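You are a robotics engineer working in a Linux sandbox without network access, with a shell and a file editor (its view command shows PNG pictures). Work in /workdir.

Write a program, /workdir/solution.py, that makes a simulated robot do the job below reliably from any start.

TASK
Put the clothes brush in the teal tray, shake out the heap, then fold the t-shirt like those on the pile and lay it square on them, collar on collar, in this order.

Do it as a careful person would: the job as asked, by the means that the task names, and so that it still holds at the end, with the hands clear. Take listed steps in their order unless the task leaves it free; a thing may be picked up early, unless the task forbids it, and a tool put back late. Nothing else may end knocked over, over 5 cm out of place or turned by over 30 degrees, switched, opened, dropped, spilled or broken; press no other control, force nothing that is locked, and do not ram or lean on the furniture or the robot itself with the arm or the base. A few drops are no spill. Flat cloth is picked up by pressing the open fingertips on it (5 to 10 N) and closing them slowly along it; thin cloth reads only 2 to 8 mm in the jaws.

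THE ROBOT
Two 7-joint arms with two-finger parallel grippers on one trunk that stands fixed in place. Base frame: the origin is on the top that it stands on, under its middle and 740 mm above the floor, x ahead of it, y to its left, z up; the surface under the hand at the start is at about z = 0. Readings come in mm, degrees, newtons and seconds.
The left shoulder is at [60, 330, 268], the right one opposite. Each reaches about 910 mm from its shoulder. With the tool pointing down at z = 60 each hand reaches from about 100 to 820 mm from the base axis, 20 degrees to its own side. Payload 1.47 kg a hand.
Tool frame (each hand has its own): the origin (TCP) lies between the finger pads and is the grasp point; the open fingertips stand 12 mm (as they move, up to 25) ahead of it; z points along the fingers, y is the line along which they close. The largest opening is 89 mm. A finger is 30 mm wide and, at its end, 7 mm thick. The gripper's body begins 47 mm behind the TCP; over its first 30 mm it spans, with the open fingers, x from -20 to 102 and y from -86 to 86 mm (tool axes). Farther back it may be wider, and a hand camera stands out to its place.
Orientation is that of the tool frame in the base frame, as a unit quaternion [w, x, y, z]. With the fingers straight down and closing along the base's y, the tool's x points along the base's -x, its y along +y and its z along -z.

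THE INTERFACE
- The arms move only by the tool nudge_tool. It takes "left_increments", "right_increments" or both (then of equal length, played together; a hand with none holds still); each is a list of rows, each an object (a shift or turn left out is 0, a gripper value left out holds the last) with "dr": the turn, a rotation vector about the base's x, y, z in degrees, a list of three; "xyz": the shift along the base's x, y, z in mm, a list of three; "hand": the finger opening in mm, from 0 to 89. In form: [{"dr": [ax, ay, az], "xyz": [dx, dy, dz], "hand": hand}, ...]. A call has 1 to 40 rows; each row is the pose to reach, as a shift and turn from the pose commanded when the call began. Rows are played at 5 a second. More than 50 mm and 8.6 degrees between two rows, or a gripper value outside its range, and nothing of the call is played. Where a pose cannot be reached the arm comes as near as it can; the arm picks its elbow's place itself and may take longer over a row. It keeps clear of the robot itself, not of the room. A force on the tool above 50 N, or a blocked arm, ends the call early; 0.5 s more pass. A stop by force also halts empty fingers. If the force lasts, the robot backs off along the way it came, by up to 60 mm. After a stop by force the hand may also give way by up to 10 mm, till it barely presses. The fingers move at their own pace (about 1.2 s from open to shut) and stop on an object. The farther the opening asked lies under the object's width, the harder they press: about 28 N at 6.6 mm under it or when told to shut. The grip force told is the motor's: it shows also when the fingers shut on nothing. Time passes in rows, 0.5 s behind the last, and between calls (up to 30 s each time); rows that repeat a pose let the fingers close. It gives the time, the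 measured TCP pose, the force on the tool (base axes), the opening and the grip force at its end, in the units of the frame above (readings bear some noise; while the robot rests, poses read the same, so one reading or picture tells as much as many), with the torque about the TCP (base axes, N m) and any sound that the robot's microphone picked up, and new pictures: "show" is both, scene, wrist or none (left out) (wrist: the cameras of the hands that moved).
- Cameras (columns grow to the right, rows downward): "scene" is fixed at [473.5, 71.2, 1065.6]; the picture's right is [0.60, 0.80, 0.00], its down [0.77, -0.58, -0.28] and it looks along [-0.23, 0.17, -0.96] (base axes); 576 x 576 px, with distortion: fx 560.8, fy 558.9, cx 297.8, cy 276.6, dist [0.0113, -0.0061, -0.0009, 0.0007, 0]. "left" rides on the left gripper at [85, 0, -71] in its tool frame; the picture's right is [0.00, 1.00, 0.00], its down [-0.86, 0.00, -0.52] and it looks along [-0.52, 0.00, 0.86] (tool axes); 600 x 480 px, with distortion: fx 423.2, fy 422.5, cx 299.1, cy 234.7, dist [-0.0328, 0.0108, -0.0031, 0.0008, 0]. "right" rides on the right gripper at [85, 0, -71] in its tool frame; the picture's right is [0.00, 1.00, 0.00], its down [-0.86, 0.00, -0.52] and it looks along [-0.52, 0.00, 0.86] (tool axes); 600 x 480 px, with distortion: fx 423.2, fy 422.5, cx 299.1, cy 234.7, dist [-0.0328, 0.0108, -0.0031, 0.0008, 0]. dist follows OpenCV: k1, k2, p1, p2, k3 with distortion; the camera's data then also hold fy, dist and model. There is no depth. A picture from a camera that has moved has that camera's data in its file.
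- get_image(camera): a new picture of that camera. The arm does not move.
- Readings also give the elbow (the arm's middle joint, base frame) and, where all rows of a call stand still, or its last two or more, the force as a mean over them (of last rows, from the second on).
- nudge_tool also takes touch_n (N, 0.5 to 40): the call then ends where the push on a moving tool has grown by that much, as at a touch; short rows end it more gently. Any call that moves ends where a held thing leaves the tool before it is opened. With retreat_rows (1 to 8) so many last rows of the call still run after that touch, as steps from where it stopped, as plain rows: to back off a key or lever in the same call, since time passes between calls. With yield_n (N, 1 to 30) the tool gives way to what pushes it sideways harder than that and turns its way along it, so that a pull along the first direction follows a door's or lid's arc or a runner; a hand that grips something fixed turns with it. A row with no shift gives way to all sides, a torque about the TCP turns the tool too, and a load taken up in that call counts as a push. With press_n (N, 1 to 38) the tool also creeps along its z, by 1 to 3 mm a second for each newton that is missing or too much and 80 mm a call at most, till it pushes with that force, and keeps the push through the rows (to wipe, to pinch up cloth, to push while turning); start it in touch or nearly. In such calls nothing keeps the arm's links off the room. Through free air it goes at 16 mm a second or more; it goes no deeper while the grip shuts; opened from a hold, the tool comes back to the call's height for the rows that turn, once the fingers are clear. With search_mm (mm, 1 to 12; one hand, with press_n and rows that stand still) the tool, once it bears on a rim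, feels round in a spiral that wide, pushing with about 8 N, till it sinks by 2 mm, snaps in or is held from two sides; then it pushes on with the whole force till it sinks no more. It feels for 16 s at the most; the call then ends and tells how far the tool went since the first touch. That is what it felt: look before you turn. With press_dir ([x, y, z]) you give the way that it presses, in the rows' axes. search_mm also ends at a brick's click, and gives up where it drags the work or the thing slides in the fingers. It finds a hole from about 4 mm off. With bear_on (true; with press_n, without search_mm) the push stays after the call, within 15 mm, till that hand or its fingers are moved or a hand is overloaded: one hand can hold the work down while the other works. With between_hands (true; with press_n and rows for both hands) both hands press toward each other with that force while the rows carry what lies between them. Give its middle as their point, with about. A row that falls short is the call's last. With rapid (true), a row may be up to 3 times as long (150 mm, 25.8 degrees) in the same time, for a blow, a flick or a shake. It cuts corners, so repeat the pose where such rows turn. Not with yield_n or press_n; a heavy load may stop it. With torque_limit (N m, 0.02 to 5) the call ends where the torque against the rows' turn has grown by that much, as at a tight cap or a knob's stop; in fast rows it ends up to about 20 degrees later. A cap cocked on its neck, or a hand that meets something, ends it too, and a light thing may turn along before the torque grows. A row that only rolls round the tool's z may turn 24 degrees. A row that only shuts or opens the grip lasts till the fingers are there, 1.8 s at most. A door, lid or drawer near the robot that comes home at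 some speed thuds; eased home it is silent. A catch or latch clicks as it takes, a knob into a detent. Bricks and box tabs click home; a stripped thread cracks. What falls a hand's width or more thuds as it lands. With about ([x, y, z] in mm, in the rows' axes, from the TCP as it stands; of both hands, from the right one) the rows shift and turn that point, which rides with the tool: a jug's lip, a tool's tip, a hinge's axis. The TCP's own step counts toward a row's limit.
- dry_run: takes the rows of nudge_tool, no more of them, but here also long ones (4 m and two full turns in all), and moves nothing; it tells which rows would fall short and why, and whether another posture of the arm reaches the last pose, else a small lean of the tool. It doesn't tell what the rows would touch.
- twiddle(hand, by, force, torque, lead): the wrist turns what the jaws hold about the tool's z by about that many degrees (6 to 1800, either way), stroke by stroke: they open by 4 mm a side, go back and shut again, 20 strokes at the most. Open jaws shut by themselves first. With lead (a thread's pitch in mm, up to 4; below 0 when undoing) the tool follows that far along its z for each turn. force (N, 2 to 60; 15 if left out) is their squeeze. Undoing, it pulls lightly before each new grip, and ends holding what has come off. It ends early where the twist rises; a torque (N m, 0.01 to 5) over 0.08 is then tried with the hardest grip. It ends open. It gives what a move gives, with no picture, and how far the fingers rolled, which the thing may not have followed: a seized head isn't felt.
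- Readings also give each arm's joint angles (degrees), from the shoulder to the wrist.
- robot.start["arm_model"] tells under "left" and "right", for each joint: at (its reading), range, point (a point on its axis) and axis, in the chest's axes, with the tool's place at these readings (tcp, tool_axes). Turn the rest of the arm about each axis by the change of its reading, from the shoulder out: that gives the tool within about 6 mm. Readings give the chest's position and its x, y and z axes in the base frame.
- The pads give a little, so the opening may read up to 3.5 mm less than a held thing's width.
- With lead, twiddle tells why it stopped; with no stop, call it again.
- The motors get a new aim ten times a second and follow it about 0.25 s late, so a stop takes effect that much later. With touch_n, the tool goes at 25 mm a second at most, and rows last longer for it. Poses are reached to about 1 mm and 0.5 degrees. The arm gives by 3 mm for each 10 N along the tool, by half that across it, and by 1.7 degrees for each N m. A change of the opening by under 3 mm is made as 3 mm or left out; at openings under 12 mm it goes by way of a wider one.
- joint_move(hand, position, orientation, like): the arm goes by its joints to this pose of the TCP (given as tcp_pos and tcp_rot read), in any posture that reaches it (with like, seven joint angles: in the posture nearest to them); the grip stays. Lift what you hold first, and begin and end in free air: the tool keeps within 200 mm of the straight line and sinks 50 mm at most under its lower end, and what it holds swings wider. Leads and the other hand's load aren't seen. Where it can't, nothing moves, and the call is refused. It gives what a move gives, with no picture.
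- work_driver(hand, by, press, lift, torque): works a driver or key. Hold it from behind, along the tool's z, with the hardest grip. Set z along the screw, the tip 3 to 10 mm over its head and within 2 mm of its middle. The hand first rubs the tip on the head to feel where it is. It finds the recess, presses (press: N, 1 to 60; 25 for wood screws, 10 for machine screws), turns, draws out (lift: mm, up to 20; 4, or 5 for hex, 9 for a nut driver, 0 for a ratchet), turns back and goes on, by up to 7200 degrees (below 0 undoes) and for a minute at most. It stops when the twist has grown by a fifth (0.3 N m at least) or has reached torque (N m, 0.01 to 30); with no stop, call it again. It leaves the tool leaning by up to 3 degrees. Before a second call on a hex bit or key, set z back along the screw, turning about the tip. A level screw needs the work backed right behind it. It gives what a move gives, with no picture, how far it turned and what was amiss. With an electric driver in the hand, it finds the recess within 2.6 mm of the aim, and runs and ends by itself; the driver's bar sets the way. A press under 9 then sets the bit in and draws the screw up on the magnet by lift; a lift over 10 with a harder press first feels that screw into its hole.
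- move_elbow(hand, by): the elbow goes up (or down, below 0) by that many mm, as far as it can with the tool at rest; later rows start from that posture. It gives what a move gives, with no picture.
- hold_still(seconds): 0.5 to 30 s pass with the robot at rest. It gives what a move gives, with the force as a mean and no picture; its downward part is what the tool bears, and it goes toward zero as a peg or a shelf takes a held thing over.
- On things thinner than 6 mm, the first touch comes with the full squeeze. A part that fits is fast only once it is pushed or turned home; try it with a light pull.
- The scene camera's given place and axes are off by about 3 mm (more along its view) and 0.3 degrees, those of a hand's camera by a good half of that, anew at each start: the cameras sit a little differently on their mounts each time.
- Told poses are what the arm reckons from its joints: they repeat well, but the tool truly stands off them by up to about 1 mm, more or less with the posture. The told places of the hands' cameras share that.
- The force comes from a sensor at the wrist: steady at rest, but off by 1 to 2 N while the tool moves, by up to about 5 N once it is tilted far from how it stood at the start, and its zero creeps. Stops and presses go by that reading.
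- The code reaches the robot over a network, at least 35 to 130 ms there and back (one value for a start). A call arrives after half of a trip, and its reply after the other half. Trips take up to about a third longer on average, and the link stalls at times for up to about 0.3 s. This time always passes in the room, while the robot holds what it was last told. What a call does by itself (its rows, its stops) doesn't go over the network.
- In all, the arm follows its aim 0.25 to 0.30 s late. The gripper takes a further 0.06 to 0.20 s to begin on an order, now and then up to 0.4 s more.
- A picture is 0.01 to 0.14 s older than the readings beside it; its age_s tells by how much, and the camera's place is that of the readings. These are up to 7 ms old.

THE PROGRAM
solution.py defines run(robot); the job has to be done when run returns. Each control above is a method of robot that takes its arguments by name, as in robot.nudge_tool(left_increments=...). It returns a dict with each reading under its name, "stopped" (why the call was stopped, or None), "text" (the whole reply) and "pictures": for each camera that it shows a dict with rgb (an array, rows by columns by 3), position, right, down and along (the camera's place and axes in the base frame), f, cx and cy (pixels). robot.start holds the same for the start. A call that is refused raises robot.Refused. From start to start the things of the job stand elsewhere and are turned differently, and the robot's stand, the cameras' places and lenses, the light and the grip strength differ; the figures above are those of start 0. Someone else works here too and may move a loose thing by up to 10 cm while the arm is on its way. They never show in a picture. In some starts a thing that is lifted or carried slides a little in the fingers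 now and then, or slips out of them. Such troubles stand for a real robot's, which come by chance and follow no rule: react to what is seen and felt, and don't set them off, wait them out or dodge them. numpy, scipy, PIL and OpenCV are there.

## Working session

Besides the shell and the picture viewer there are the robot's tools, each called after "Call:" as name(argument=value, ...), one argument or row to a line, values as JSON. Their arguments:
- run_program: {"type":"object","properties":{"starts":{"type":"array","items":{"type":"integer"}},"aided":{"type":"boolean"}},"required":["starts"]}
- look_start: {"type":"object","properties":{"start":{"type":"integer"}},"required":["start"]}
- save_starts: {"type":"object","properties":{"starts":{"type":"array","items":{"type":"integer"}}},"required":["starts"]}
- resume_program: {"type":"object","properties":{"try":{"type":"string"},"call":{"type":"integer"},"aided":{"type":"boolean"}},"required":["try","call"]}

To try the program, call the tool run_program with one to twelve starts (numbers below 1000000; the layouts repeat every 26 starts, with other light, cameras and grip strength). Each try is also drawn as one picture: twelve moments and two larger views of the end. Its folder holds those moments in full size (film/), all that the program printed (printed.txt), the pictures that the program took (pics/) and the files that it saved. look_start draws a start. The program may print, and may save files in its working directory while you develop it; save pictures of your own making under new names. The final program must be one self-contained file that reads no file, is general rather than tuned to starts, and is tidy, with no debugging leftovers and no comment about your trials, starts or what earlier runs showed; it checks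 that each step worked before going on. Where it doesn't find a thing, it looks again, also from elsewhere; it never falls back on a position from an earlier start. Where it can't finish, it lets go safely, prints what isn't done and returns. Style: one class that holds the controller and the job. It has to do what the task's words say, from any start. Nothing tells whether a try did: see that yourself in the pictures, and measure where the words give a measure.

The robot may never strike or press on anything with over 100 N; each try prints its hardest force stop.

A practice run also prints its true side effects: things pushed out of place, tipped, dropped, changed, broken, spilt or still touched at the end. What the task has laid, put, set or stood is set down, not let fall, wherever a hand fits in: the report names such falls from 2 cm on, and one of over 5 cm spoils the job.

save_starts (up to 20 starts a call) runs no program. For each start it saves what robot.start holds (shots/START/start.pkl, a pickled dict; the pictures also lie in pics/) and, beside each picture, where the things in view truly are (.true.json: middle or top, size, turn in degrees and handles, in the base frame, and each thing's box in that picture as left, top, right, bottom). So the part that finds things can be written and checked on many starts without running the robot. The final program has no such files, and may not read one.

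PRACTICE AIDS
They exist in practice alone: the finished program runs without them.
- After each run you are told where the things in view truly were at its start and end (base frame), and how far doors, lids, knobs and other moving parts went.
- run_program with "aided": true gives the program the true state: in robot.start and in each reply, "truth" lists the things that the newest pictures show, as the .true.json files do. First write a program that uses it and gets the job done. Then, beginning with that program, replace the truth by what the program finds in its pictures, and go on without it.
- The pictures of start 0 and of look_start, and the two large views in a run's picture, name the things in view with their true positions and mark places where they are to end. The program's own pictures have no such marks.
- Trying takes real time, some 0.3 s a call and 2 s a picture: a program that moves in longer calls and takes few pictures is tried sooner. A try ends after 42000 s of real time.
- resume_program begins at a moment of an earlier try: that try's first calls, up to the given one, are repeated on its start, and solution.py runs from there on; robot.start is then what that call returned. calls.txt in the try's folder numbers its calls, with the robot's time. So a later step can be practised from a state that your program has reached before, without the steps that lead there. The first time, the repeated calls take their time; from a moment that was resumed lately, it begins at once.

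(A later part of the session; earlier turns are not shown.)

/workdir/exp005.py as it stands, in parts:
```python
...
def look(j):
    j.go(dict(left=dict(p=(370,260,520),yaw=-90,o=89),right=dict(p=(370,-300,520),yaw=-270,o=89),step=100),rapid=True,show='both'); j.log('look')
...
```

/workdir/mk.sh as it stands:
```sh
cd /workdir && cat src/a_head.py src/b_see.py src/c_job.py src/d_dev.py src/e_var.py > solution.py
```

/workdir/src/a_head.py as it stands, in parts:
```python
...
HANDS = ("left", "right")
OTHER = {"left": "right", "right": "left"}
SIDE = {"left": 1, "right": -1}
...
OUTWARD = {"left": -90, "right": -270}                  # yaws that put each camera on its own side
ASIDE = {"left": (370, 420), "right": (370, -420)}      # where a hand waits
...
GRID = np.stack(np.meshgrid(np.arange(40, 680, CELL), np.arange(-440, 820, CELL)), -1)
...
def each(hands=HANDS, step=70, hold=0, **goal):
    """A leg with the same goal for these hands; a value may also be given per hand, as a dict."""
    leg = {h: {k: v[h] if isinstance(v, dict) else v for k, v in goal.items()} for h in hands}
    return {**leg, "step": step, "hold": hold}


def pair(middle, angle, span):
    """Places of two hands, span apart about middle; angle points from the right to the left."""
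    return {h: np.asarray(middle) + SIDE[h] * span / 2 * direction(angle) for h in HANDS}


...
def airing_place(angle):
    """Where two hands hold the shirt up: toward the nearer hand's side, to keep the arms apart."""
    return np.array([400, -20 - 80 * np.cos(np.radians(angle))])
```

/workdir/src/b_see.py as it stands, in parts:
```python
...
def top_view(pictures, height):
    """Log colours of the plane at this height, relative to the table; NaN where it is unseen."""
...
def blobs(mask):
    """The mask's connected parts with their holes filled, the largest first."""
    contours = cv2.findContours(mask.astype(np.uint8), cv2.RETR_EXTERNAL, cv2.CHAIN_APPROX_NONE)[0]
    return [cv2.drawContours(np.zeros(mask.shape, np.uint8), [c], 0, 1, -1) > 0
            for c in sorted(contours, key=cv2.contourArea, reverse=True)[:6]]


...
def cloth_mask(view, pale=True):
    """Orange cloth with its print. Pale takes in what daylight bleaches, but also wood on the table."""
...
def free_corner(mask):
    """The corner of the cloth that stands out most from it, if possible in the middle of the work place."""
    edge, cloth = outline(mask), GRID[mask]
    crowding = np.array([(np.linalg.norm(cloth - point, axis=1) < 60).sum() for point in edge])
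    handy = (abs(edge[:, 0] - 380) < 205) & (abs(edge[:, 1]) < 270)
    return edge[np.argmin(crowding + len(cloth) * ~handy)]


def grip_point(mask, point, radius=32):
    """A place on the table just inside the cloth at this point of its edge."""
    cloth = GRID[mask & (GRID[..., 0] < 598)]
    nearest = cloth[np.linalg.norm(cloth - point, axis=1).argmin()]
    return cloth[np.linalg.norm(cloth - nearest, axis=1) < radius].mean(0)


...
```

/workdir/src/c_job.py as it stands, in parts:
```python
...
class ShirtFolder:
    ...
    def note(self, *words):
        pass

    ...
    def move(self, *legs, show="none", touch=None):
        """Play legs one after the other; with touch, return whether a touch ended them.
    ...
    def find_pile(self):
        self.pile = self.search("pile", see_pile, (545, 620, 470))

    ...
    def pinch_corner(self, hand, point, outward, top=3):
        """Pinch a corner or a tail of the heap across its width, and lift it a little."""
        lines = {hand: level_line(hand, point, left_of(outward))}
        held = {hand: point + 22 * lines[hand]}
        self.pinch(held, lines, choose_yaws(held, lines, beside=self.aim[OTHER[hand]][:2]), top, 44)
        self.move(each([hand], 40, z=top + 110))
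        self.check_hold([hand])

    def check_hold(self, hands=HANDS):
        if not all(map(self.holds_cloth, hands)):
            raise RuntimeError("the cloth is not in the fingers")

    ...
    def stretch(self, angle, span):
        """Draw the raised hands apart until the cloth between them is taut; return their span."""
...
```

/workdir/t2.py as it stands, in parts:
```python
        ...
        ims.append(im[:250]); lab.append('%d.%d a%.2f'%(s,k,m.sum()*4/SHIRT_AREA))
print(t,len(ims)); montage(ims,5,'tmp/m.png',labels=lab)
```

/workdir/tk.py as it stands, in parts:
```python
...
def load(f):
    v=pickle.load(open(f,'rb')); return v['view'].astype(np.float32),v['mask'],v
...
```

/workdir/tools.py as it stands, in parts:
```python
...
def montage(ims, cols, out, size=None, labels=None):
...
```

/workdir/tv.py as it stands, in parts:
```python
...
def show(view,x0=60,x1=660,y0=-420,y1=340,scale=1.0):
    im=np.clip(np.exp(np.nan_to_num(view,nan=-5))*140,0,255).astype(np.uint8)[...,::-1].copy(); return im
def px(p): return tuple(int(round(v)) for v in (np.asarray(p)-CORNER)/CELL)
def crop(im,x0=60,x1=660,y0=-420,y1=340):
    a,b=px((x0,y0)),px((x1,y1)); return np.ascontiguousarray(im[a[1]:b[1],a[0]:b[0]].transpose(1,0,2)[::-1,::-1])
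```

```bash
cd /workdir; diff src_v5/b_see.py src_v7/b_see.py; diff src_v5/c_job.py src_v7/c_job.py | head -150
```

```text
161,167c161,166
< def corners(edge, reach=10):
<     """Indices of the outline's outward corners, and by how much it turns at each point."""
<     before, after = edge - np.roll(edge, reach, 0), np.roll(edge, -reach, 0) - edge
<     turn = np.degrees(np.arctan2(before[:, 0] * after[:, 1] - before[:, 1] * after[:, 0],
<                                  (before * after).sum(1)))
<     peak = np.max([np.roll(turn, k) for k in range(-reach, reach + 1)], 0)
<     return np.flatnonzero((turn > 35) & (turn >= peak)), turn
---
> def free_corner(mask):
>     """The corner of the cloth that stands out most from it, if possible in the middle of the work place."""
>     edge, cloth = outline(mask), GRID[mask]
>     crowding = np.array([(np.linalg.norm(cloth - point, axis=1) < 60).sum() for point in edge])
>     handy = (abs(edge[:, 0] - 380) < 205) & (abs(edge[:, 1]) < 270)
>     return edge[np.argmin(crowding + len(cloth) * ~handy)]
290a290,311
> 
> 
> def lies_open(view, mask, frame, patience):
>     """Whether the shirt lies flat and straight before the robot, hem first, with its sleeves beside it."""
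>     return (frame[1][0] > 0.985 and -50 < frame[0][1] < 25
>             and misfit(mask, frame, [HEM_LINE, SIDE_LINE]) < 15 * patience
>             and misfit(mask, frame, [COLLAR_LINE]) < 20 * patience
>             and min(sleeve_reach(mask, frame, side) for side in (1, -1)) > 235 - 40 * patience
>             and creased(view, mask, frame, 30, 430, 135) < 1.2 * patience
>             and creased(view, mask, frame, 0, 80, 172) < 2 * patience)
> 
> 
> def sleeve_reach(mask, frame, side):
>     return side * in_frame(frame, outermost(mask, frame, side, 280, 440))[1]
> 
> 
> def turned_cuffs(view, mask, frame):
>     """For each hand on whose side the cuff is turned back: whether it shows on top of the sleeve."""
>     along, across = np.moveaxis(in_frame(frame, GRID), -1, 0)
>     lines, band = creases(view, mask) > 0.07, morph(mask, cv2.MORPH_ERODE, 20) & (abs(along - 345) < 35)
>     sleeves = {h: band & (SIDE[h] * across > 162) for h in HANDS if sleeve_reach(mask, frame, SIDE[h]) < 242}
>     return {h: lines[sleeve].sum() > 0.09 * sleeve.sum() for h, sleeve in sleeves.items()}
8,9c8,9
<     ROWS = 30                         # the most rows in one call
<     ROUNDS = 12                       # the most regrasps to get the shirt open
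---
>     ROWS = 12                         # the most rows in one call
>     ROUNDS = 16                       # the most regrasps to get the shirt open
94c94
<             count = min(left, self.ROWS)
---
>             count = int(np.ceil(left / np.ceil(left / self.ROWS)))
304,307c304,307
<         shake = [{hand: dict(z=200), other: dict(z=max(self.aim[other][2], 200), opening=89)},
<                  {hand: dict(at=(390, -side * 60), z=640, yaw=OUTWARD[hand]), "step": 80,
<                   other: dict(at=(370, -side * 440), z=380, yaw=OUTWARD[other])},
<                  *[each([hand], 140, z=z) for z in (550, 640, 550, 640)]]
---
>         self.move(each(z={h: max(self.aim[h][2], 200) for h in HANDS}, opening={hand: None, other: 89}),
>                   {hand: dict(at=(390, -side * 60), z=640, yaw=OUTWARD[hand]), "step": 80,
>                    other: dict(at=(370, -side * 440), z=380, yaw=OUTWARD[other])})
>         shake = [each([hand], 140, 1, z=z) for z in (510, 640, 510, 640)]
328,331c328
<         edge = outline(mask)
<         indices, turn = corners(edge, 7)
<         handy = (abs(edge[:, 0] - 380) < 205) & (abs(edge[:, 1]) < 270)
<         corner = edge[max(indices, key=lambda i: turn[i] + 200 * handy[i], default=turn.argmax())]
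---
>         corner = free_corner(mask)
336,339c333,340
<         self.hang_and_catch(OTHER[hand])
<         span = np.linalg.norm(self.aim["left"][:3] - self.aim["right"][:3])
<         self.move(each(z=200), each(step=80, hold=1, at=pair(airing_place(90), 90, span), z=490))
<         self.lay(self.stretch(90, span))
---
>         for holder in (OTHER[hand], hand, OTHER[hand]):
>             self.hang_and_catch(holder)
>             span = np.linalg.norm(self.aim["left"][:3] - self.aim["right"][:3])
>             self.move(each(z=200), each(step=80, hold=1, at=pair(airing_place(90), 90, span), z=490))
>             span = self.stretch(90, span)
>             if span > 445:            # nearly the shirt's diagonal
>                 break
>         self.lay(span)
415,423c416,423
<     def lies_open(self, view, mask, frame, patience):
<         """Whether the shirt lies flat and face down, sleeves out, with its hem toward the robot."""
<         cloth = in_frame(frame, GRID[mask])
<         sleeves = cloth[abs(cloth[:, 0] - 360) < 80, 1]
<         return (frame[1][0] > 0.985 and abs(frame[0][1]) < 50 and not shows_front(view, mask, frame)
<                 and misfit(mask, frame, [HEM_LINE, SIDE_LINE, COLLAR_LINE]) < 15 * patience
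<                 and min(sleeves.max(), -sleeves.min()) > 235 - 40 * patience
<                 and creased(view, mask, frame, 30, 430, 135) < 1.2 * patience
<                 and creased(view, mask, frame, 0, 80, 172) < 2 * patience)
---
>     def unroll_cuffs(self, frame, hands):
>         """Pass the fingers just over the sleeve on each hand's side, to push its turned-back cuff out."""
>         starts, ends = ({h: from_frame(frame, up, SIDE[h] * out) for h in hands} for up, out in ((362, 105), (336, 255)))
>         yaws = choose_yaws(starts, {h: left_of(frame[1]) for h in hands})
>         self.move(each(hands, 100, at=starts, z=108, yaw=yaws, opening=16), each(hands, 40, z=28), each(hands, 12, z=8))
>         jammed = self.move(each(hands, 20, at=ends), touch=5)
>         self.note("stroked", jammed)
>         self.move(each(hands, 40, z=90))
427c427
<         last, regrasps = None, 0
---
>         last, regrasps, cuff_tries = None, 0, 0
431,432c431,432
<             face_up = shows_front(view, mask, frame)
<             edges = sorted(clear_edges(mask, frame), key=lambda edge: edge[0] + 25 * (edge[1] == last))
---
>             face_up, late = shows_front(view, mask, frame), self.reading["t"] > self.LAST_CALL
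>             edges = sorted(clear_edges(mask, frame), key=lambda edge: edge[0] + 25 * (edge[1] == last and edge[0] > 5))
434,436c434,441
<             if self.shaken and self.lies_open(view, mask, frame, max(1, 0.6 + count / 10)):
<                 return mask, frame
<             if self.reading["t"] > self.LAST_CALL + 200:
---
>             cuffs = {}
>             if self.shaken and not face_up and lies_open(view, mask, frame, max(1, 0.6 + count / 10)):
>                 cuffs, regrasps, cuff_tries = turned_cuffs(view, mask, frame), 0, cuff_tries + 1
>                 self.note("cuffs", cuffs)
>                 if not cuffs or cuff_tries > 3 or count > self.ROUNDS - 5 or late:
>                     return mask, frame
>                 edges = [edge for edge in edges if edge[1] == "shoulders"] + edges   # brings the cuffs on top
>             if self.reading["t"] > self.LAST_CALL + 150:
438a444,447
>                 if cuffs and all(cuffs.values()) and last != "cuffs":
>                     self.unroll_cuffs(frame, list(cuffs))
>                     last = "cuffs"
>                     continue
452c461
<     def turn_over(self, held, inward, ways, landings, rise, stroke=38, **pinch):
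---
>     def turn_over(self, held, inward, ways, landings, rise, **pinch):
460,462c469
<         self.release(inward, held, stroke, rise)
< 
<     LAND, INSET, STROKE = (13, 18), 14, 38
---
>         self.release(inward, held, 38, rise)
467c474
<         held = {h: grip_point(mask, tip) + (self.INSET if SIDE[h] == side else 14) * inward for h, tip in tips.items()}
---
>         held = {h: grip_point(mask, tip) + 14 * inward for h, tip in tips.items()}
473c480
<         self.turn_over(held, inward, ways, landings, 2, self.STROKE)
---
>         self.turn_over(held, inward, ways, landings, 2)
477c484
<         for hand, landing in zip(HANDS, self.LAND):
---
>         for hand, landing in zip(HANDS, (13, 18)):
```

```bash
cd /workdir; diff src_v5/c_job.py src_v6/c_job.py | head -70; diff src_v5/b_see.py src_v6/b_see.py | head -40; cat sv.py; cat tv.py
```

```text
8c8
<     ROWS = 30                         # the most rows in one call
---
>     ROWS = 12                         # the most rows in one call
94c94
<             count = min(left, self.ROWS)
---
>             count = int(np.ceil(left / np.ceil(left / self.ROWS)))
304,307c304,307
<         shake = [{hand: dict(z=200), other: dict(z=max(self.aim[other][2], 200), opening=89)},
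<                  {hand: dict(at=(390, -side * 60), z=640, yaw=OUTWARD[hand]), "step": 80,
<                   other: dict(at=(370, -side * 440), z=380, yaw=OUTWARD[other])},
<                  *[each([hand], 140, z=z) for z in (550, 640, 550, 640)]]
---
>         self.move({hand: dict(z=200), other: dict(z=max(self.aim[other][2], 200), opening=89)},
>                   {hand: dict(at=(390, -side * 60), z=640, yaw=OUTWARD[hand]), "step": 80,
>                    other: dict(at=(370, -side * 440), z=380, yaw=OUTWARD[other])})
>         shake = [each([hand], 140, z=z) for z in (550, 640, 550, 640)]
330,331c330,331
<         handy = (abs(edge[:, 0] - 380) < 205) & (abs(edge[:, 1]) < 270)
<         corner = edge[max(indices, key=lambda i: turn[i] + 200 * handy[i], default=turn.argmax())]
---
>         merit = turn - edge[:, 1] / 2 + 400 * ((abs(edge[:, 0] - 380) < 205) & (abs(edge[:, 1]) < 270))
>         corner = edge[max(indices, key=merit.__getitem__, default=merit.argmax())]
452c452
<     def turn_over(self, held, inward, ways, landings, rise, stroke=38, **pinch):
---
>     def turn_over(self, held, inward, ways, landings, rise, **pinch):
460c460
<         self.release(inward, held, stroke, rise)
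---
>         self.release(inward, held, 38, rise)
462c462,472
<     LAND, INSET, STROKE = (13, 18), 14, 38
---
>     BLADES, PRE, POST = True, 6, (12, 17)
> 
>     def unroll_cuffs(self, frame, hands, start, end, z):
>         """Pass the fingertips just over the sleeve on each hand's side, between two points of the shirt."""
>         starts, ends = ({h: from_frame(frame, up, SIDE[h] * out) for h in hands} for up, out in (start, end))
>         yaws = choose_yaws(starts, {h: frame[1] if self.BLADES else left_of(frame[1]) for h in hands})
>         self.move(each(hands, 100, at=starts, z=z + 100, yaw=yaws, opening=40 if self.BLADES else 16), each(hands, 40, z=z + 20), each(hands, 12, z=z))
>         self.note("set")
>         self.move(each(hands, 20, at=ends))
>         self.note("stroked")
>         self.move(each(hands, 40, z=z + 80))
467c477
<         held = {h: grip_point(mask, tip) + (self.INSET if SIDE[h] == side else 14) * inward for h, tip in tips.items()}
---
>         held = {h: grip_point(mask, tip) + 14 * inward for h, tip in tips.items()}
473c483
<         self.turn_over(held, inward, ways, landings, 2, self.STROKE)
---
>         self.turn_over(held, inward, ways, landings, 2)
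477c487,490
<         for hand, landing in zip(HANDS, self.LAND):
---
>         self.unroll_cuffs(frame, HANDS, (362, 105), (335, 265), self.PRE)
>         view, mask = self.look()
>         self.note("unrolled", view, mask, [], frame)
>         for hand, landing, post in zip(HANDS, (13, 18), self.POST):
483a497,499
>             self.unroll_cuffs(frame, [hand], (358, 75), (335, -65), post)
>             view, mask = self.look()
>             self.note("post", view, mask, [], frame)
"""python3 sv.py OUT cols scale filter dirs... : montage of the saved views"""
from tv import *
import pickle,re
out,cols,scale,flt=sys.argv[1],int(sys.argv[2]),float(sys.argv[3]),sys.argv[4]; ims=[];lab=[]
for d in sys.argv[5:]:
    for f in sorted(glob.glob(d+'/v*.pkl')):
        v=pickle.load(open(f,'rb'))
        if not re.search(flt,v['what']): continue
        im=show(v['view'].astype(np.float32))
        for p in v['pts']: cv2.circle(im,px(p),5,(255,255,0),1)
        fr=[r for r in v['rest'] if isinstance(r,tuple)]
        if fr:
            if v['what']=='final': P=[from_frame(fr[0],a*122,b*107) for a,b in ((1,1),(1,-1),(-1,-1),(-1,1))]
            else: P=[from_frame(fr[0],a,b*107) for a,b in ((465,1),(465,-1),(0,-1),(0,1))]
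            for a,b in zip(P,P[1:]+P[:1]):
                for k in np.linspace(0,1,25): 
                    q=px(a+(b-a)*k)
                    if 0<=q[0]<im.shape[1]: im[q[1],q[0]]=(255,255,255)
        im=crop(im,y0=60,y1=818) if v['what']=='final' else crop(im,y0=-400,y1=330)
        ims.append(cv2.resize(im,None,fx=scale,fy=scale,interpolation=cv2.INTER_AREA if scale<1 else cv2.INTER_CUBIC)); lab.append('%s %s %s'%(d.split('start')[-1],f[-6:-4],v['what'][:6]))
montage(ims,cols,out,labels=lab); print(len(ims))
import sys,glob,json,os,time; sys.path.insert(0,'/workdir')
exec(open('/workdir/src/a_head.py').read()+open('/workdir/src/b_see.py').read())
from tools import montage,loadpic,looks
def show(view,x0=60,x1=660,y0=-420,y1=340,scale=1.0):
    im=np.clip(np.exp(np.nan_to_num(view,nan=-5))*140,0,255).astype(np.uint8)[...,::-1].copy(); return im
def px(p): return tuple(int(round(v)) for v in (np.asarray(p)-CORNER)/CELL)
def crop(im,x0=60,x1=660,y0=-420,y1=340):
    a,b=px((x0,y0)),px((x1,y1)); return np.ascontiguousarray(im[a[1]:b[1],a[0]:b[0]].transpose(1,0,2)[::-1,::-1])
```

```bash
cd /workdir; for d in runs/013_* runs/015_* runs/016_* runs/017_*; do echo -n "$(basename $d) "; awk '/ state /{n++} n==1 && /pinched/{ if(match($0,/l \[[^]]*\] o[0-9.]*/)) l=substr($0,RSTART,RLENGTH); if(match($0,/r \[[^]]*\] o[0-9.]*/)) r=substr($0,RSTART,RLENGTH); split(l,a," o"); split(r,b," o"); printf "(%s/%s %s) ", a[2], b[2], $2} n==1 && /stretch/{s=$4} n==2{print s; exit} END{if(n<2)print ""}' $d/log.txt; done
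```

```text
013_start40 (88.8/5.9 41/435) (7.0/4.4 56/1221) (6.7/4.1 70/1953) 499
013_start41 (88.8/6.0 39/509) (9.2/4.1 57/1593) (8.8/5.2 71/2798) 454
013_start42 (88.8/8.0 38/416) (5.6/6.4 55/1421) (4.0/5.2 69/2038) 454
013_start44 (88.8/4.5 38/257) (6.4/4.0 52/948) (6.1/4.0 66/1635) 545
013_start45 (88.9/8.6 39/428) (5.1/6.6 52/1128) (4.3/4.3 67/1958) 531
013_start46 (88.4/8.4 43/403) (5.9/6.8 57/1216) (4.0/5.5 74/1991) 451
013_start47 (88.8/6.0 37/272) (6.4/5.6 50/995) (4.8/6.4 64/1663) 
013_start50 (88.8/10.3 82/524) 
013_start56 (88.9/9.5 40/461) (4.9/7.6 53/1205) 
013_start58 (88.5/14.5 38/450) (5.2/10.0 56/1633) (4.5/4.5 71/2371) 520
013_start60 (88.7/8.4 41/471) (4.0/6.8 54/1186) (4.0/4.8 68/1839) 544
013_start63 (88.9/12.1 38/429) (5.9/4.0 57/1469) (4.4/4.0 72/2133) 520
015_start47 (88.8/13.6 38/374) 
015_start50 (88.8/6.0 48/326) (3.6/4.8 62/1315) (3.1/7.2 77/1974) 554
015_start56 (88.9/8.0 40/345) 
015_start59 (88.4/6.0 39/319) (4.1/5.3 52/1209) (3.2/5.3 66/1897) 569
015_start61 (88.8/6.3 39/315) (7.2/4.8 52/1234) (6.0/5.7 66/1992) 471
015_start64 (88.8/11.2 40/399) 
015_start65 (12.1/88.9 38/420) 
015_start66 (88.7/7.6 38/392) (5.5/7.2 52/1388) (4.8/4.4 68/2073) 442
015_start68 (11.9/88.7 41/473) 
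015_start70 (88.8/6.1 40/287) (6.1/5.1 54/1320) (4.8/4.5 72/2230) 492
015_start73 (88.8/11.3 41/388) 
015_start76 (88.8/6.0 51/382) (4.4/5.2 64/1335) (3.2/4.0 79/2144) 519
016_start47 (88.8/4.3 38/273) (4.3/3.6 55/1439) (4.1/9.9 74/3105) 426
016_start56 (88.9/4.9 40/346) (5.3/4.2 55/1498) (4.2/7.6 74/3178) 404
016_start65 (88.9/5.9 38/300) (7.7/5.5 54/1519) (6.4/4.8 73/3207) 419
016_start68 (88.7/6.5 38/285) (9.2/5.1 55/1635) (7.1/4.1 73/3413) 364
016_start77 (88.9/10.1 40/397) 
016_start78 (88.7/5.6 38/283) (5.3/4.4 54/1482) (4.8/5.3 74/3144) 419
016_start80 (88.3/5.8 38/283) (8.0/4.8 55/1550) (6.7/3.5 74/3192) 442
016_start81 (88.9/7.5 41/310) (6.0/6.0 64/2319) (4.7/4.7 83/4007) 469
016_start83 (88.8/6.0 40/340) (5.3/4.3 61/2085) (4.3/3.6 79/3615) 540
016_start84 (88.8/5.3 39/308) (7.6/4.8 57/1564) (6.7/5.3 75/3146) 431
016_start85 (88.9/12.2 40/393) 
016_start87 (88.7/9.9 41/474) (5.5/7.2 64/2901) (4.3/4.3 81/4168) 511
017_start101 (88.8/4.4 39/309) (4.0/2.7 59/1516) (4.0/3.6 82/2577) 490
017_start88 (88.7/6.5 39/323) (5.3/4.7 58/1478) (3.7/5.3 80/2439) (4.0/3.7 108/3829) (4.0/6.8 136/5406) 422
017_start89 (88.9/4.7 39/298) (6.8/4.4 59/1323) (4.7/8.1 81/2402) (4.7/6.5 106/3749) (3.6/6.5 134/5346) 416
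017_start90 (88.9/6.5 41/358) (4.2/5.3 61/1652) (3.4/4.2 85/2636) 525
017_start91 (88.8/6.3 38/328) (5.9/4.8 58/1376) (3.3/5.9 80/2393) (5.9/3.7 106/3586) (5.2/5.5 134/5146) 449
017_start92 (88.8/6.5 38/315) (5.9/4.9 56/1396) (5.7/5.7 77/2270) (5.9/3.5 104/3434) (5.7/4.1 133/4892) 480
017_start93 (88.7/5.2 38/294) (7.2/3.6 56/1298) (4.3/6.5 78/2380) (4.9/4.3 106/3745) 499
017_start95 (88.8/6.4 49/367) (5.1/4.5 69/1556) (4.5/6.1 90/2488) (4.5/5.1 119/4095) (4.0/6.1 146/5445) 513
017_start96 (88.8/5.5 38/309) (4.8/3.7 58/1524) (4.1/7.0 80/2515) (6.7/4.8 107/4029) (4.4/5.9 136/5544) 454
017_start97 (88.8/4.5 37/291) (7.2/3.3 56/1456) (5.1/6.3 79/2522) (6.0/6.0 107/3992) 486
017_start98 (88.7/4.8 41/351) (6.1/4.1 62/1490) (4.4/4.4 82/2409) (4.1/3.7 114/4071) 536
017_start99 (88.8/5.5 39/295) (4.8/4.8 57/1437) (3.9/7.6 78/2317) 480
```

```bash
cd /workdir; cat > t25.py <<'E'
"""rows: heap, tails, first state"""
from tv import *
import pickle,re
rows=[];lab=[]; k=float(sys.argv[1]); N=int(sys.argv[2])
for d in sys.argv[3:]:
    row=[]; n=0
    for f in sorted(glob.glob(d+'/v*.pkl')):
        v=pickle.load(open(f,'rb'))
        if v['what']=='state': n+=1
        im=show(v['view'].astype(np.float32))
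        if v['what']=='tail':
            for p in v['pts']: cv2.circle(im,px(p),6,(255,255,0),2)
        im=cv2.resize(crop(im,x0=160,x1=620,y0=-400,y1=330),None,fx=k,fy=k,interpolation=cv2.INTER_AREA)
        row.append(im)
        if n==2: break
    if row: rows.append(np.hstack(row[:N])); lab.append(d[-11:].replace('start',''))
montage(rows,int(os.environ.get('C',1)),'tmp/m.png',labels=lab)
E
python3 t25.py 0.75 6 runs/017_start{88,89,91,92,93,95,96,97}
```

```text
(no output)
```

View /workdir/tmp/m.png

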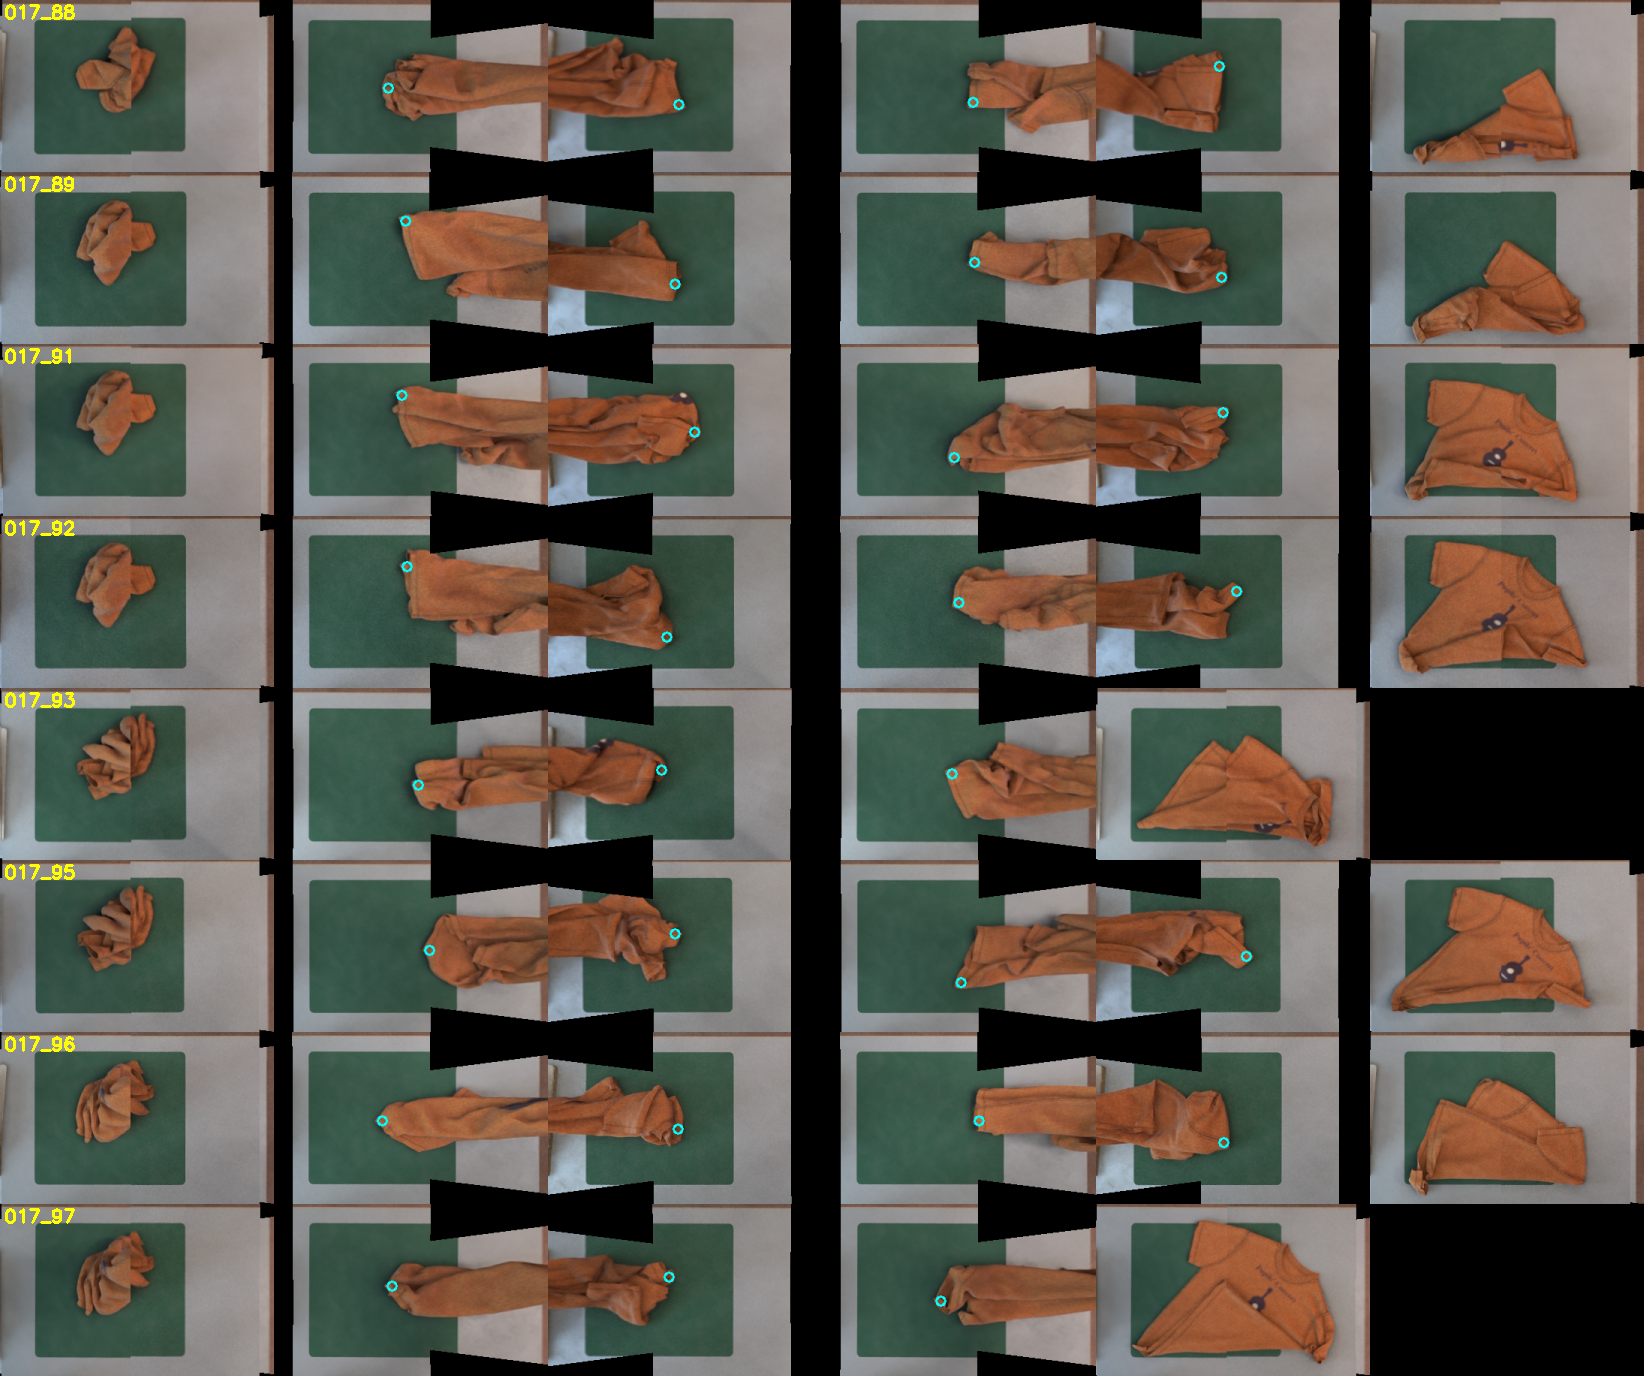

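```bash
cd /workdir; C=2 python3 t25.py 0.55 4 runs/013_start{40,41,44,45,46,60} runs/015_start{50,59,61,66,70,76} runs/016_start{47,56,68,78,80,84}
```

```text
(no output)
```

View /workdir/tmp/m.png

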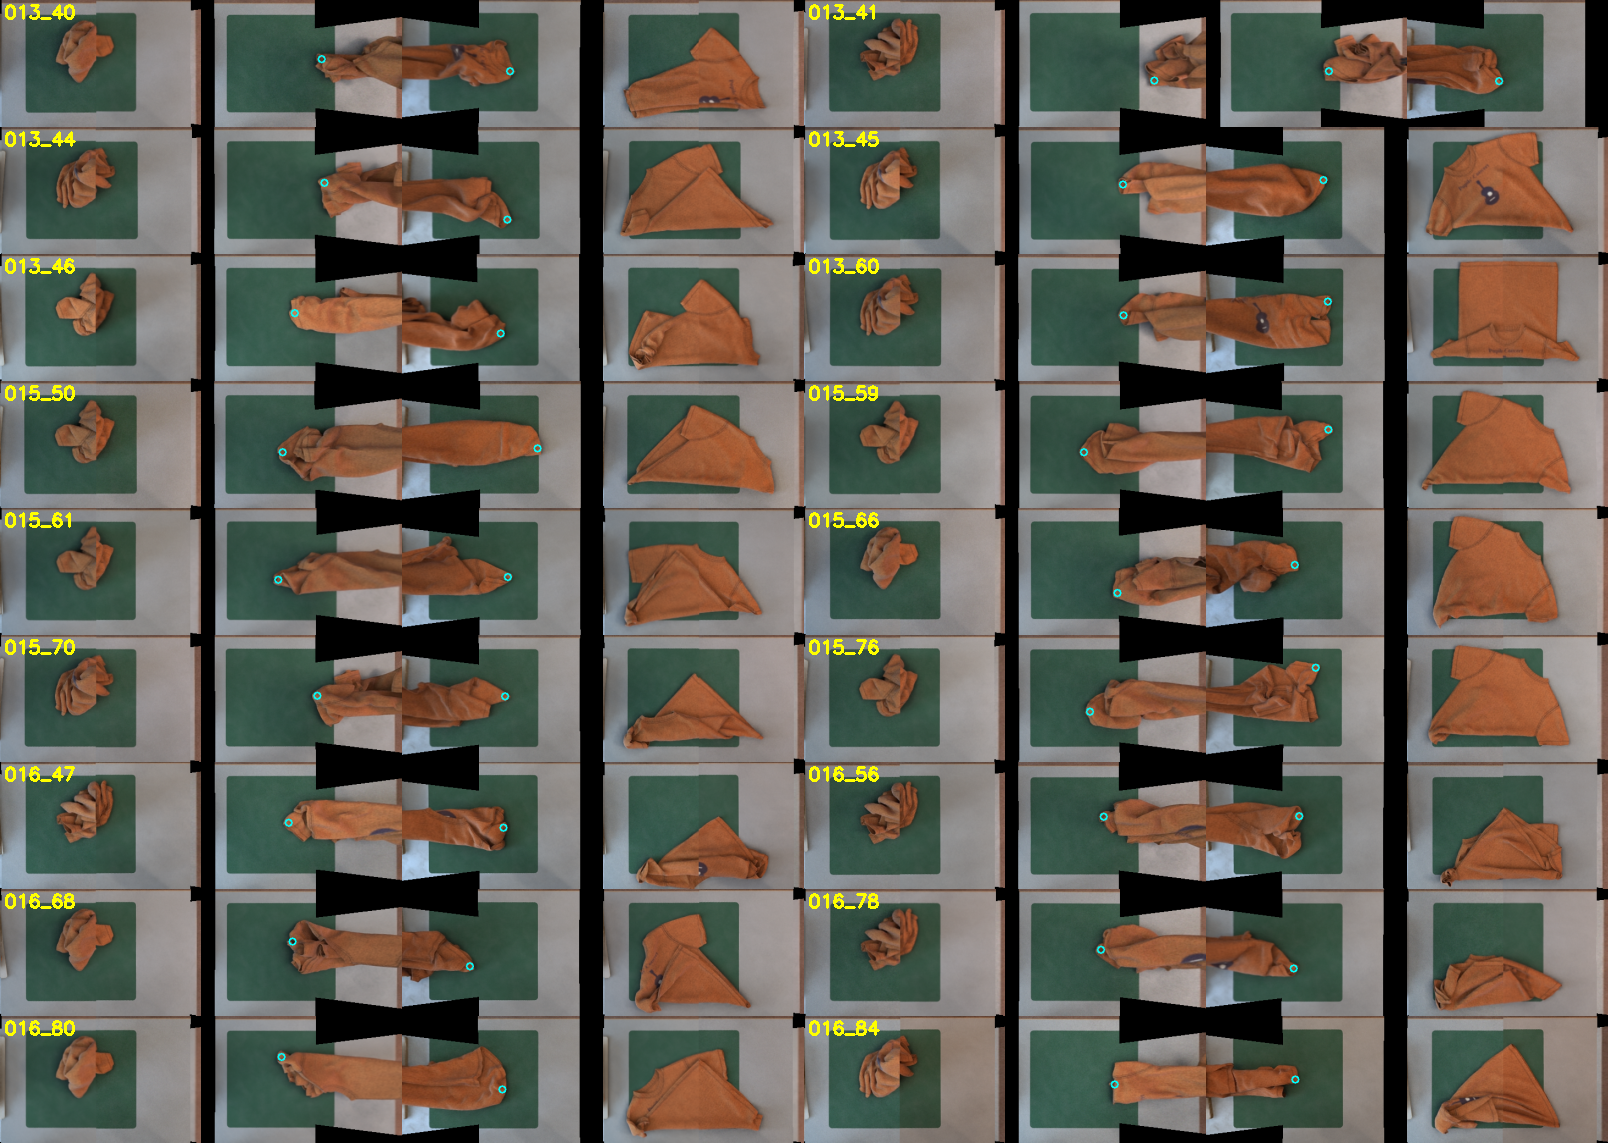

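```bash
cd /workdir; cat > src/e_var.py <<'E'
def variant(j,n):
    def trail(hand,v):
        other, side = OTHER[hand], SIDE[hand]
        def at(y,z,step,**o): return {hand: dict(at=(390,-20+side*y),z=z),"step":step,**o}
        watch={other: dict(at=(370, -20 - side * 230), z=395)}
        y0={1:-60+20*side,2:-10,3:-180,4:-30}[v]
        j.ROWS=12
        j.move(each(z={h: max(j.aim[h][2], 200) for h in HANDS}, opening={hand: None, other: 89}),
               {hand: dict(at=(390,-20+side*y0), z=640, yaw=OUTWARD[hand]), "step": 80, other: dict(at=(370, -side * 440), z=380, yaw=OUTWARD[other])})
        if v>1: j.move(*[each([hand], 140, 1, z=z) for z in (530, 640, 530, 640)])
        j.note('top',v)
        j.ROWS=20
        legs={1:[*[each([hand], 140, z=z) for z in (550, 640, 550, 640)],at(-130,595,50),at(80,350,55),at(300,190,55,**watch)],
              2:[at(-150,610,50),at(90,360,70),at(300,190,70,**watch)],
              3:[at(60,480,60),at(300,240,57,**watch)],
              4:[at(-180,610,52),at(60,480,70),at(300,240,70,**watch)]}[v]
        j.move(*legs,show='wrist'); j.ROWS=12
        j.check_hold([hand]); holder=j.aim[hand][:2]
        view = top_view([j.reading["pictures"][other]], 6)
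        parts = blobs(cloth_mask(view) & (side * GRID[..., 1] < side * holder[1] - 90))
        if not parts: j.note('notail',v); return None
        cloth = GRID[parts[0]]
        point = grip_point(parts[0], cloth[np.linalg.norm(cloth - holder, axis=1).argmax()])
        d=np.linalg.norm(point-holder)
        j.note("tail", view, parts[0], [point], v, round(d), round(np.hypot(d,j.aim[hand][2])))
        return (point,point-holder) if d>190 else None
    def job():
        j.watch({"right": (370, -300)}); j.find_pile()
        view,mask=j.look(); corner = free_corner(mask)
        hand, point = "right" if corner[1] < 120 else "left", grip_point(mask, corner)
        j.move(each([OTHER[hand]], 110, at=ASIDE[OTHER[hand]]))
        j.pinch_corner(hand, point, corner - point)
        order=list(np.roll([1,2,3,4],n))
        t=trail(hand,order[-1]) or trail(hand,2)
        hand=OTHER[hand]; j.pinch_corner(hand,*t)
        for v in order: t=trail(hand,v)
        j.pinch_corner(OTHER[hand],*t)
        span = np.linalg.norm(j.aim["left"][:3] - j.aim["right"][:3])
        j.move(each(z=200), each(step=80, hold=1, at=pair(airing_place(90), 90, span), z=490))
        j.note('span',j.stretch(90, span))
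    j.run=job; j.CAP=6500
E
sh mk.sh; cat tm.py | head -40; python3 tm.py 21 1; cat tmp/*/log.txt 2>/dev/null | tail -30
```

```text
import sys,os,runpy,glob,pickle; sys.path.insert(0,'/workdir')
from mock import Mock
import numpy as np
n=int(sys.argv[1]); d=f'/workdir/tmp/mock_start{n}'; os.makedirs(d,exist_ok=True); os.chdir(d); os.system('rm -f v*.pkl text.txt')
f=Mock(n,int(sys.argv[2]),flat=(1 if len(sys.argv)>3 else None))
runpy.run_path('/workdir/solution.py')['run'](f); print('robot time',f.t)
robot time 75.80270270270306
#52 155/16 hem known True face up False 1 | l [370,260,490] o89.0 Fz0.0 r [370,-300,490] o89.0 Fz0.0
#53 158/16 pressed | l [163,145,0] o45.0 Fz19.2 r [180,-133,-0] o45.0 Fz25.3
#54 163/17 pinched | l [400,119,490] o4.0 Fz-0.0 r [400,-159,490] o4.0 Fz0.0
#54 163/17 stretch 278 1.9 | l [400,119,490] o4.0 Fz-0.0 r [400,-159,490] o4.0 Fz0.0
#57 175/18 state v09 hem 290 0.036 | l [370,260,490] o89.0 Fz0.0 r [370,-300,490] o89.0 Fz0.0
#57 175/18 open? ([164,21] [0.98,-0.19]) [338,349,354,354,351,362,377,391,419,388,353] 433.9314741978767 | l [370,260,490] o89.0 Fz0.0 r [370,-300,490] o89.0 Fz0.0
#58 179/19 pressed | l [492,211,0] o45.0 Fz11.9 r [501,-212,0] o45.0 Fz11.8
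#59 181/19 pinched | l [492,211,50] o4.0 Fz0.0 r [501,-212,50] o4.0 Fz0.0
#60 182/19 sleeves 1 4 1.3 | l [506,212,50] o4.0 Fz0.0 r [487,-235,50] o4.0 Fz-0.0
#61 183/20 sleeves 2 4 3.9 | l [520,214,50] o4.0 Fz0.0 r [474,-258,50] o4.0 Fz-0.0
#63 189/20 sleeves out v10 ([180,19] [0.97,-0.22]) | l [370,260,490] o89.0 Fz0.0 r [370,-300,490] o89.0 Fz0.0
#64 192/21 pressed | l [504,219,0] o45.0 Fz16.3 r [473,-245,0] o45.0 Fz17.8
#65 195/21 pinched | l [504,219,50] o4.0 Fz0.0 r [473,-245,50] o4.0 Fz-0.0
#66 196/21 sleeves 1 3 3.6 | l [526,213,50] o4.0 Fz0.0 r [466,-269,50] o4.0 Fz-0.0
#68 202/22 sleeves out v11 ([188,21] [0.96,-0.27]) | l [370,260,490] o89.0 Fz0.0 r [370,-300,490] o89.0 Fz0.0
#69 205/22 pressed | l [268,156,0] o45.0 Fz8.9 r [536,185,0] o45.0 Fz8.9
#70 209/23 pinched | l [248,85,10] o4.0 Fz0.0 r [469,-58,10] o4.0 Fz-0.0
#72 213/24 side v12 ([188,21] [0.96,-0.27]) | l [370,260,490] o89.0 Fz0.0 r [370,-300,490] o89.0 Fz0.0
#73 216/24 pressed | l [440,-246,0] o45.0 Fz13.4 r [185,-156,0] o45.0 Fz11.9
#74 220/24 pinched | l [475,-118,10] o4.0 Fz2.6 r [216,-46,10] o4.0 Fz3.3
#76 224/25 side v13 ([188,21] [0.96,-0.27]) | l [370,260,490] o89.0 Fz0.0 r [370,-300,490] o89.0 Fz0.0
#77 226/25 pressed | l [224,122,3] o45.0 Fz12.4 r [194,-45,3] o45.0 Fz12.3
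#78 231/26 pinched | l [549,32,20] o4.0 Fz0.0 r [489,-127,20] o4.0 Fz-0.0
#81 237/27 packet v14 ([188,21] [0.96,-0.27]) | l [370,260,490] o89.0 Fz0.0 r [370,-300,490] o89.0 Fz0.0
#83 241/27 pressed | l [585,5,2] o50.0 Fz6.7 r [539,-161,2] o50.0 Fz8.2
#84 245/28 pinched | l [419,51,227] o4.0 Fz-0.0 r [373,-116,227] o4.0 Fz0.0
#84 245/28 lifted | l [419,51,227] o4.0 Fz-0.0 r [373,-116,227] o4.0 Fz0.0
#87 249/29 above | l [495,541,248] o4.0 Fz-0.0 r [507,369,248] o4.0 Fz0.0
#90 252/29 down | l [318,529,68] o4.0 Fz-0.0 r [330,357,68] o4.0 Fz0.0
#95 258/30 final v15 ([372,446] [1,0.07]) | l [400,545,450] o89.0 Fz0.0 r [370,-100,350] o89.0 Fz0.0
```

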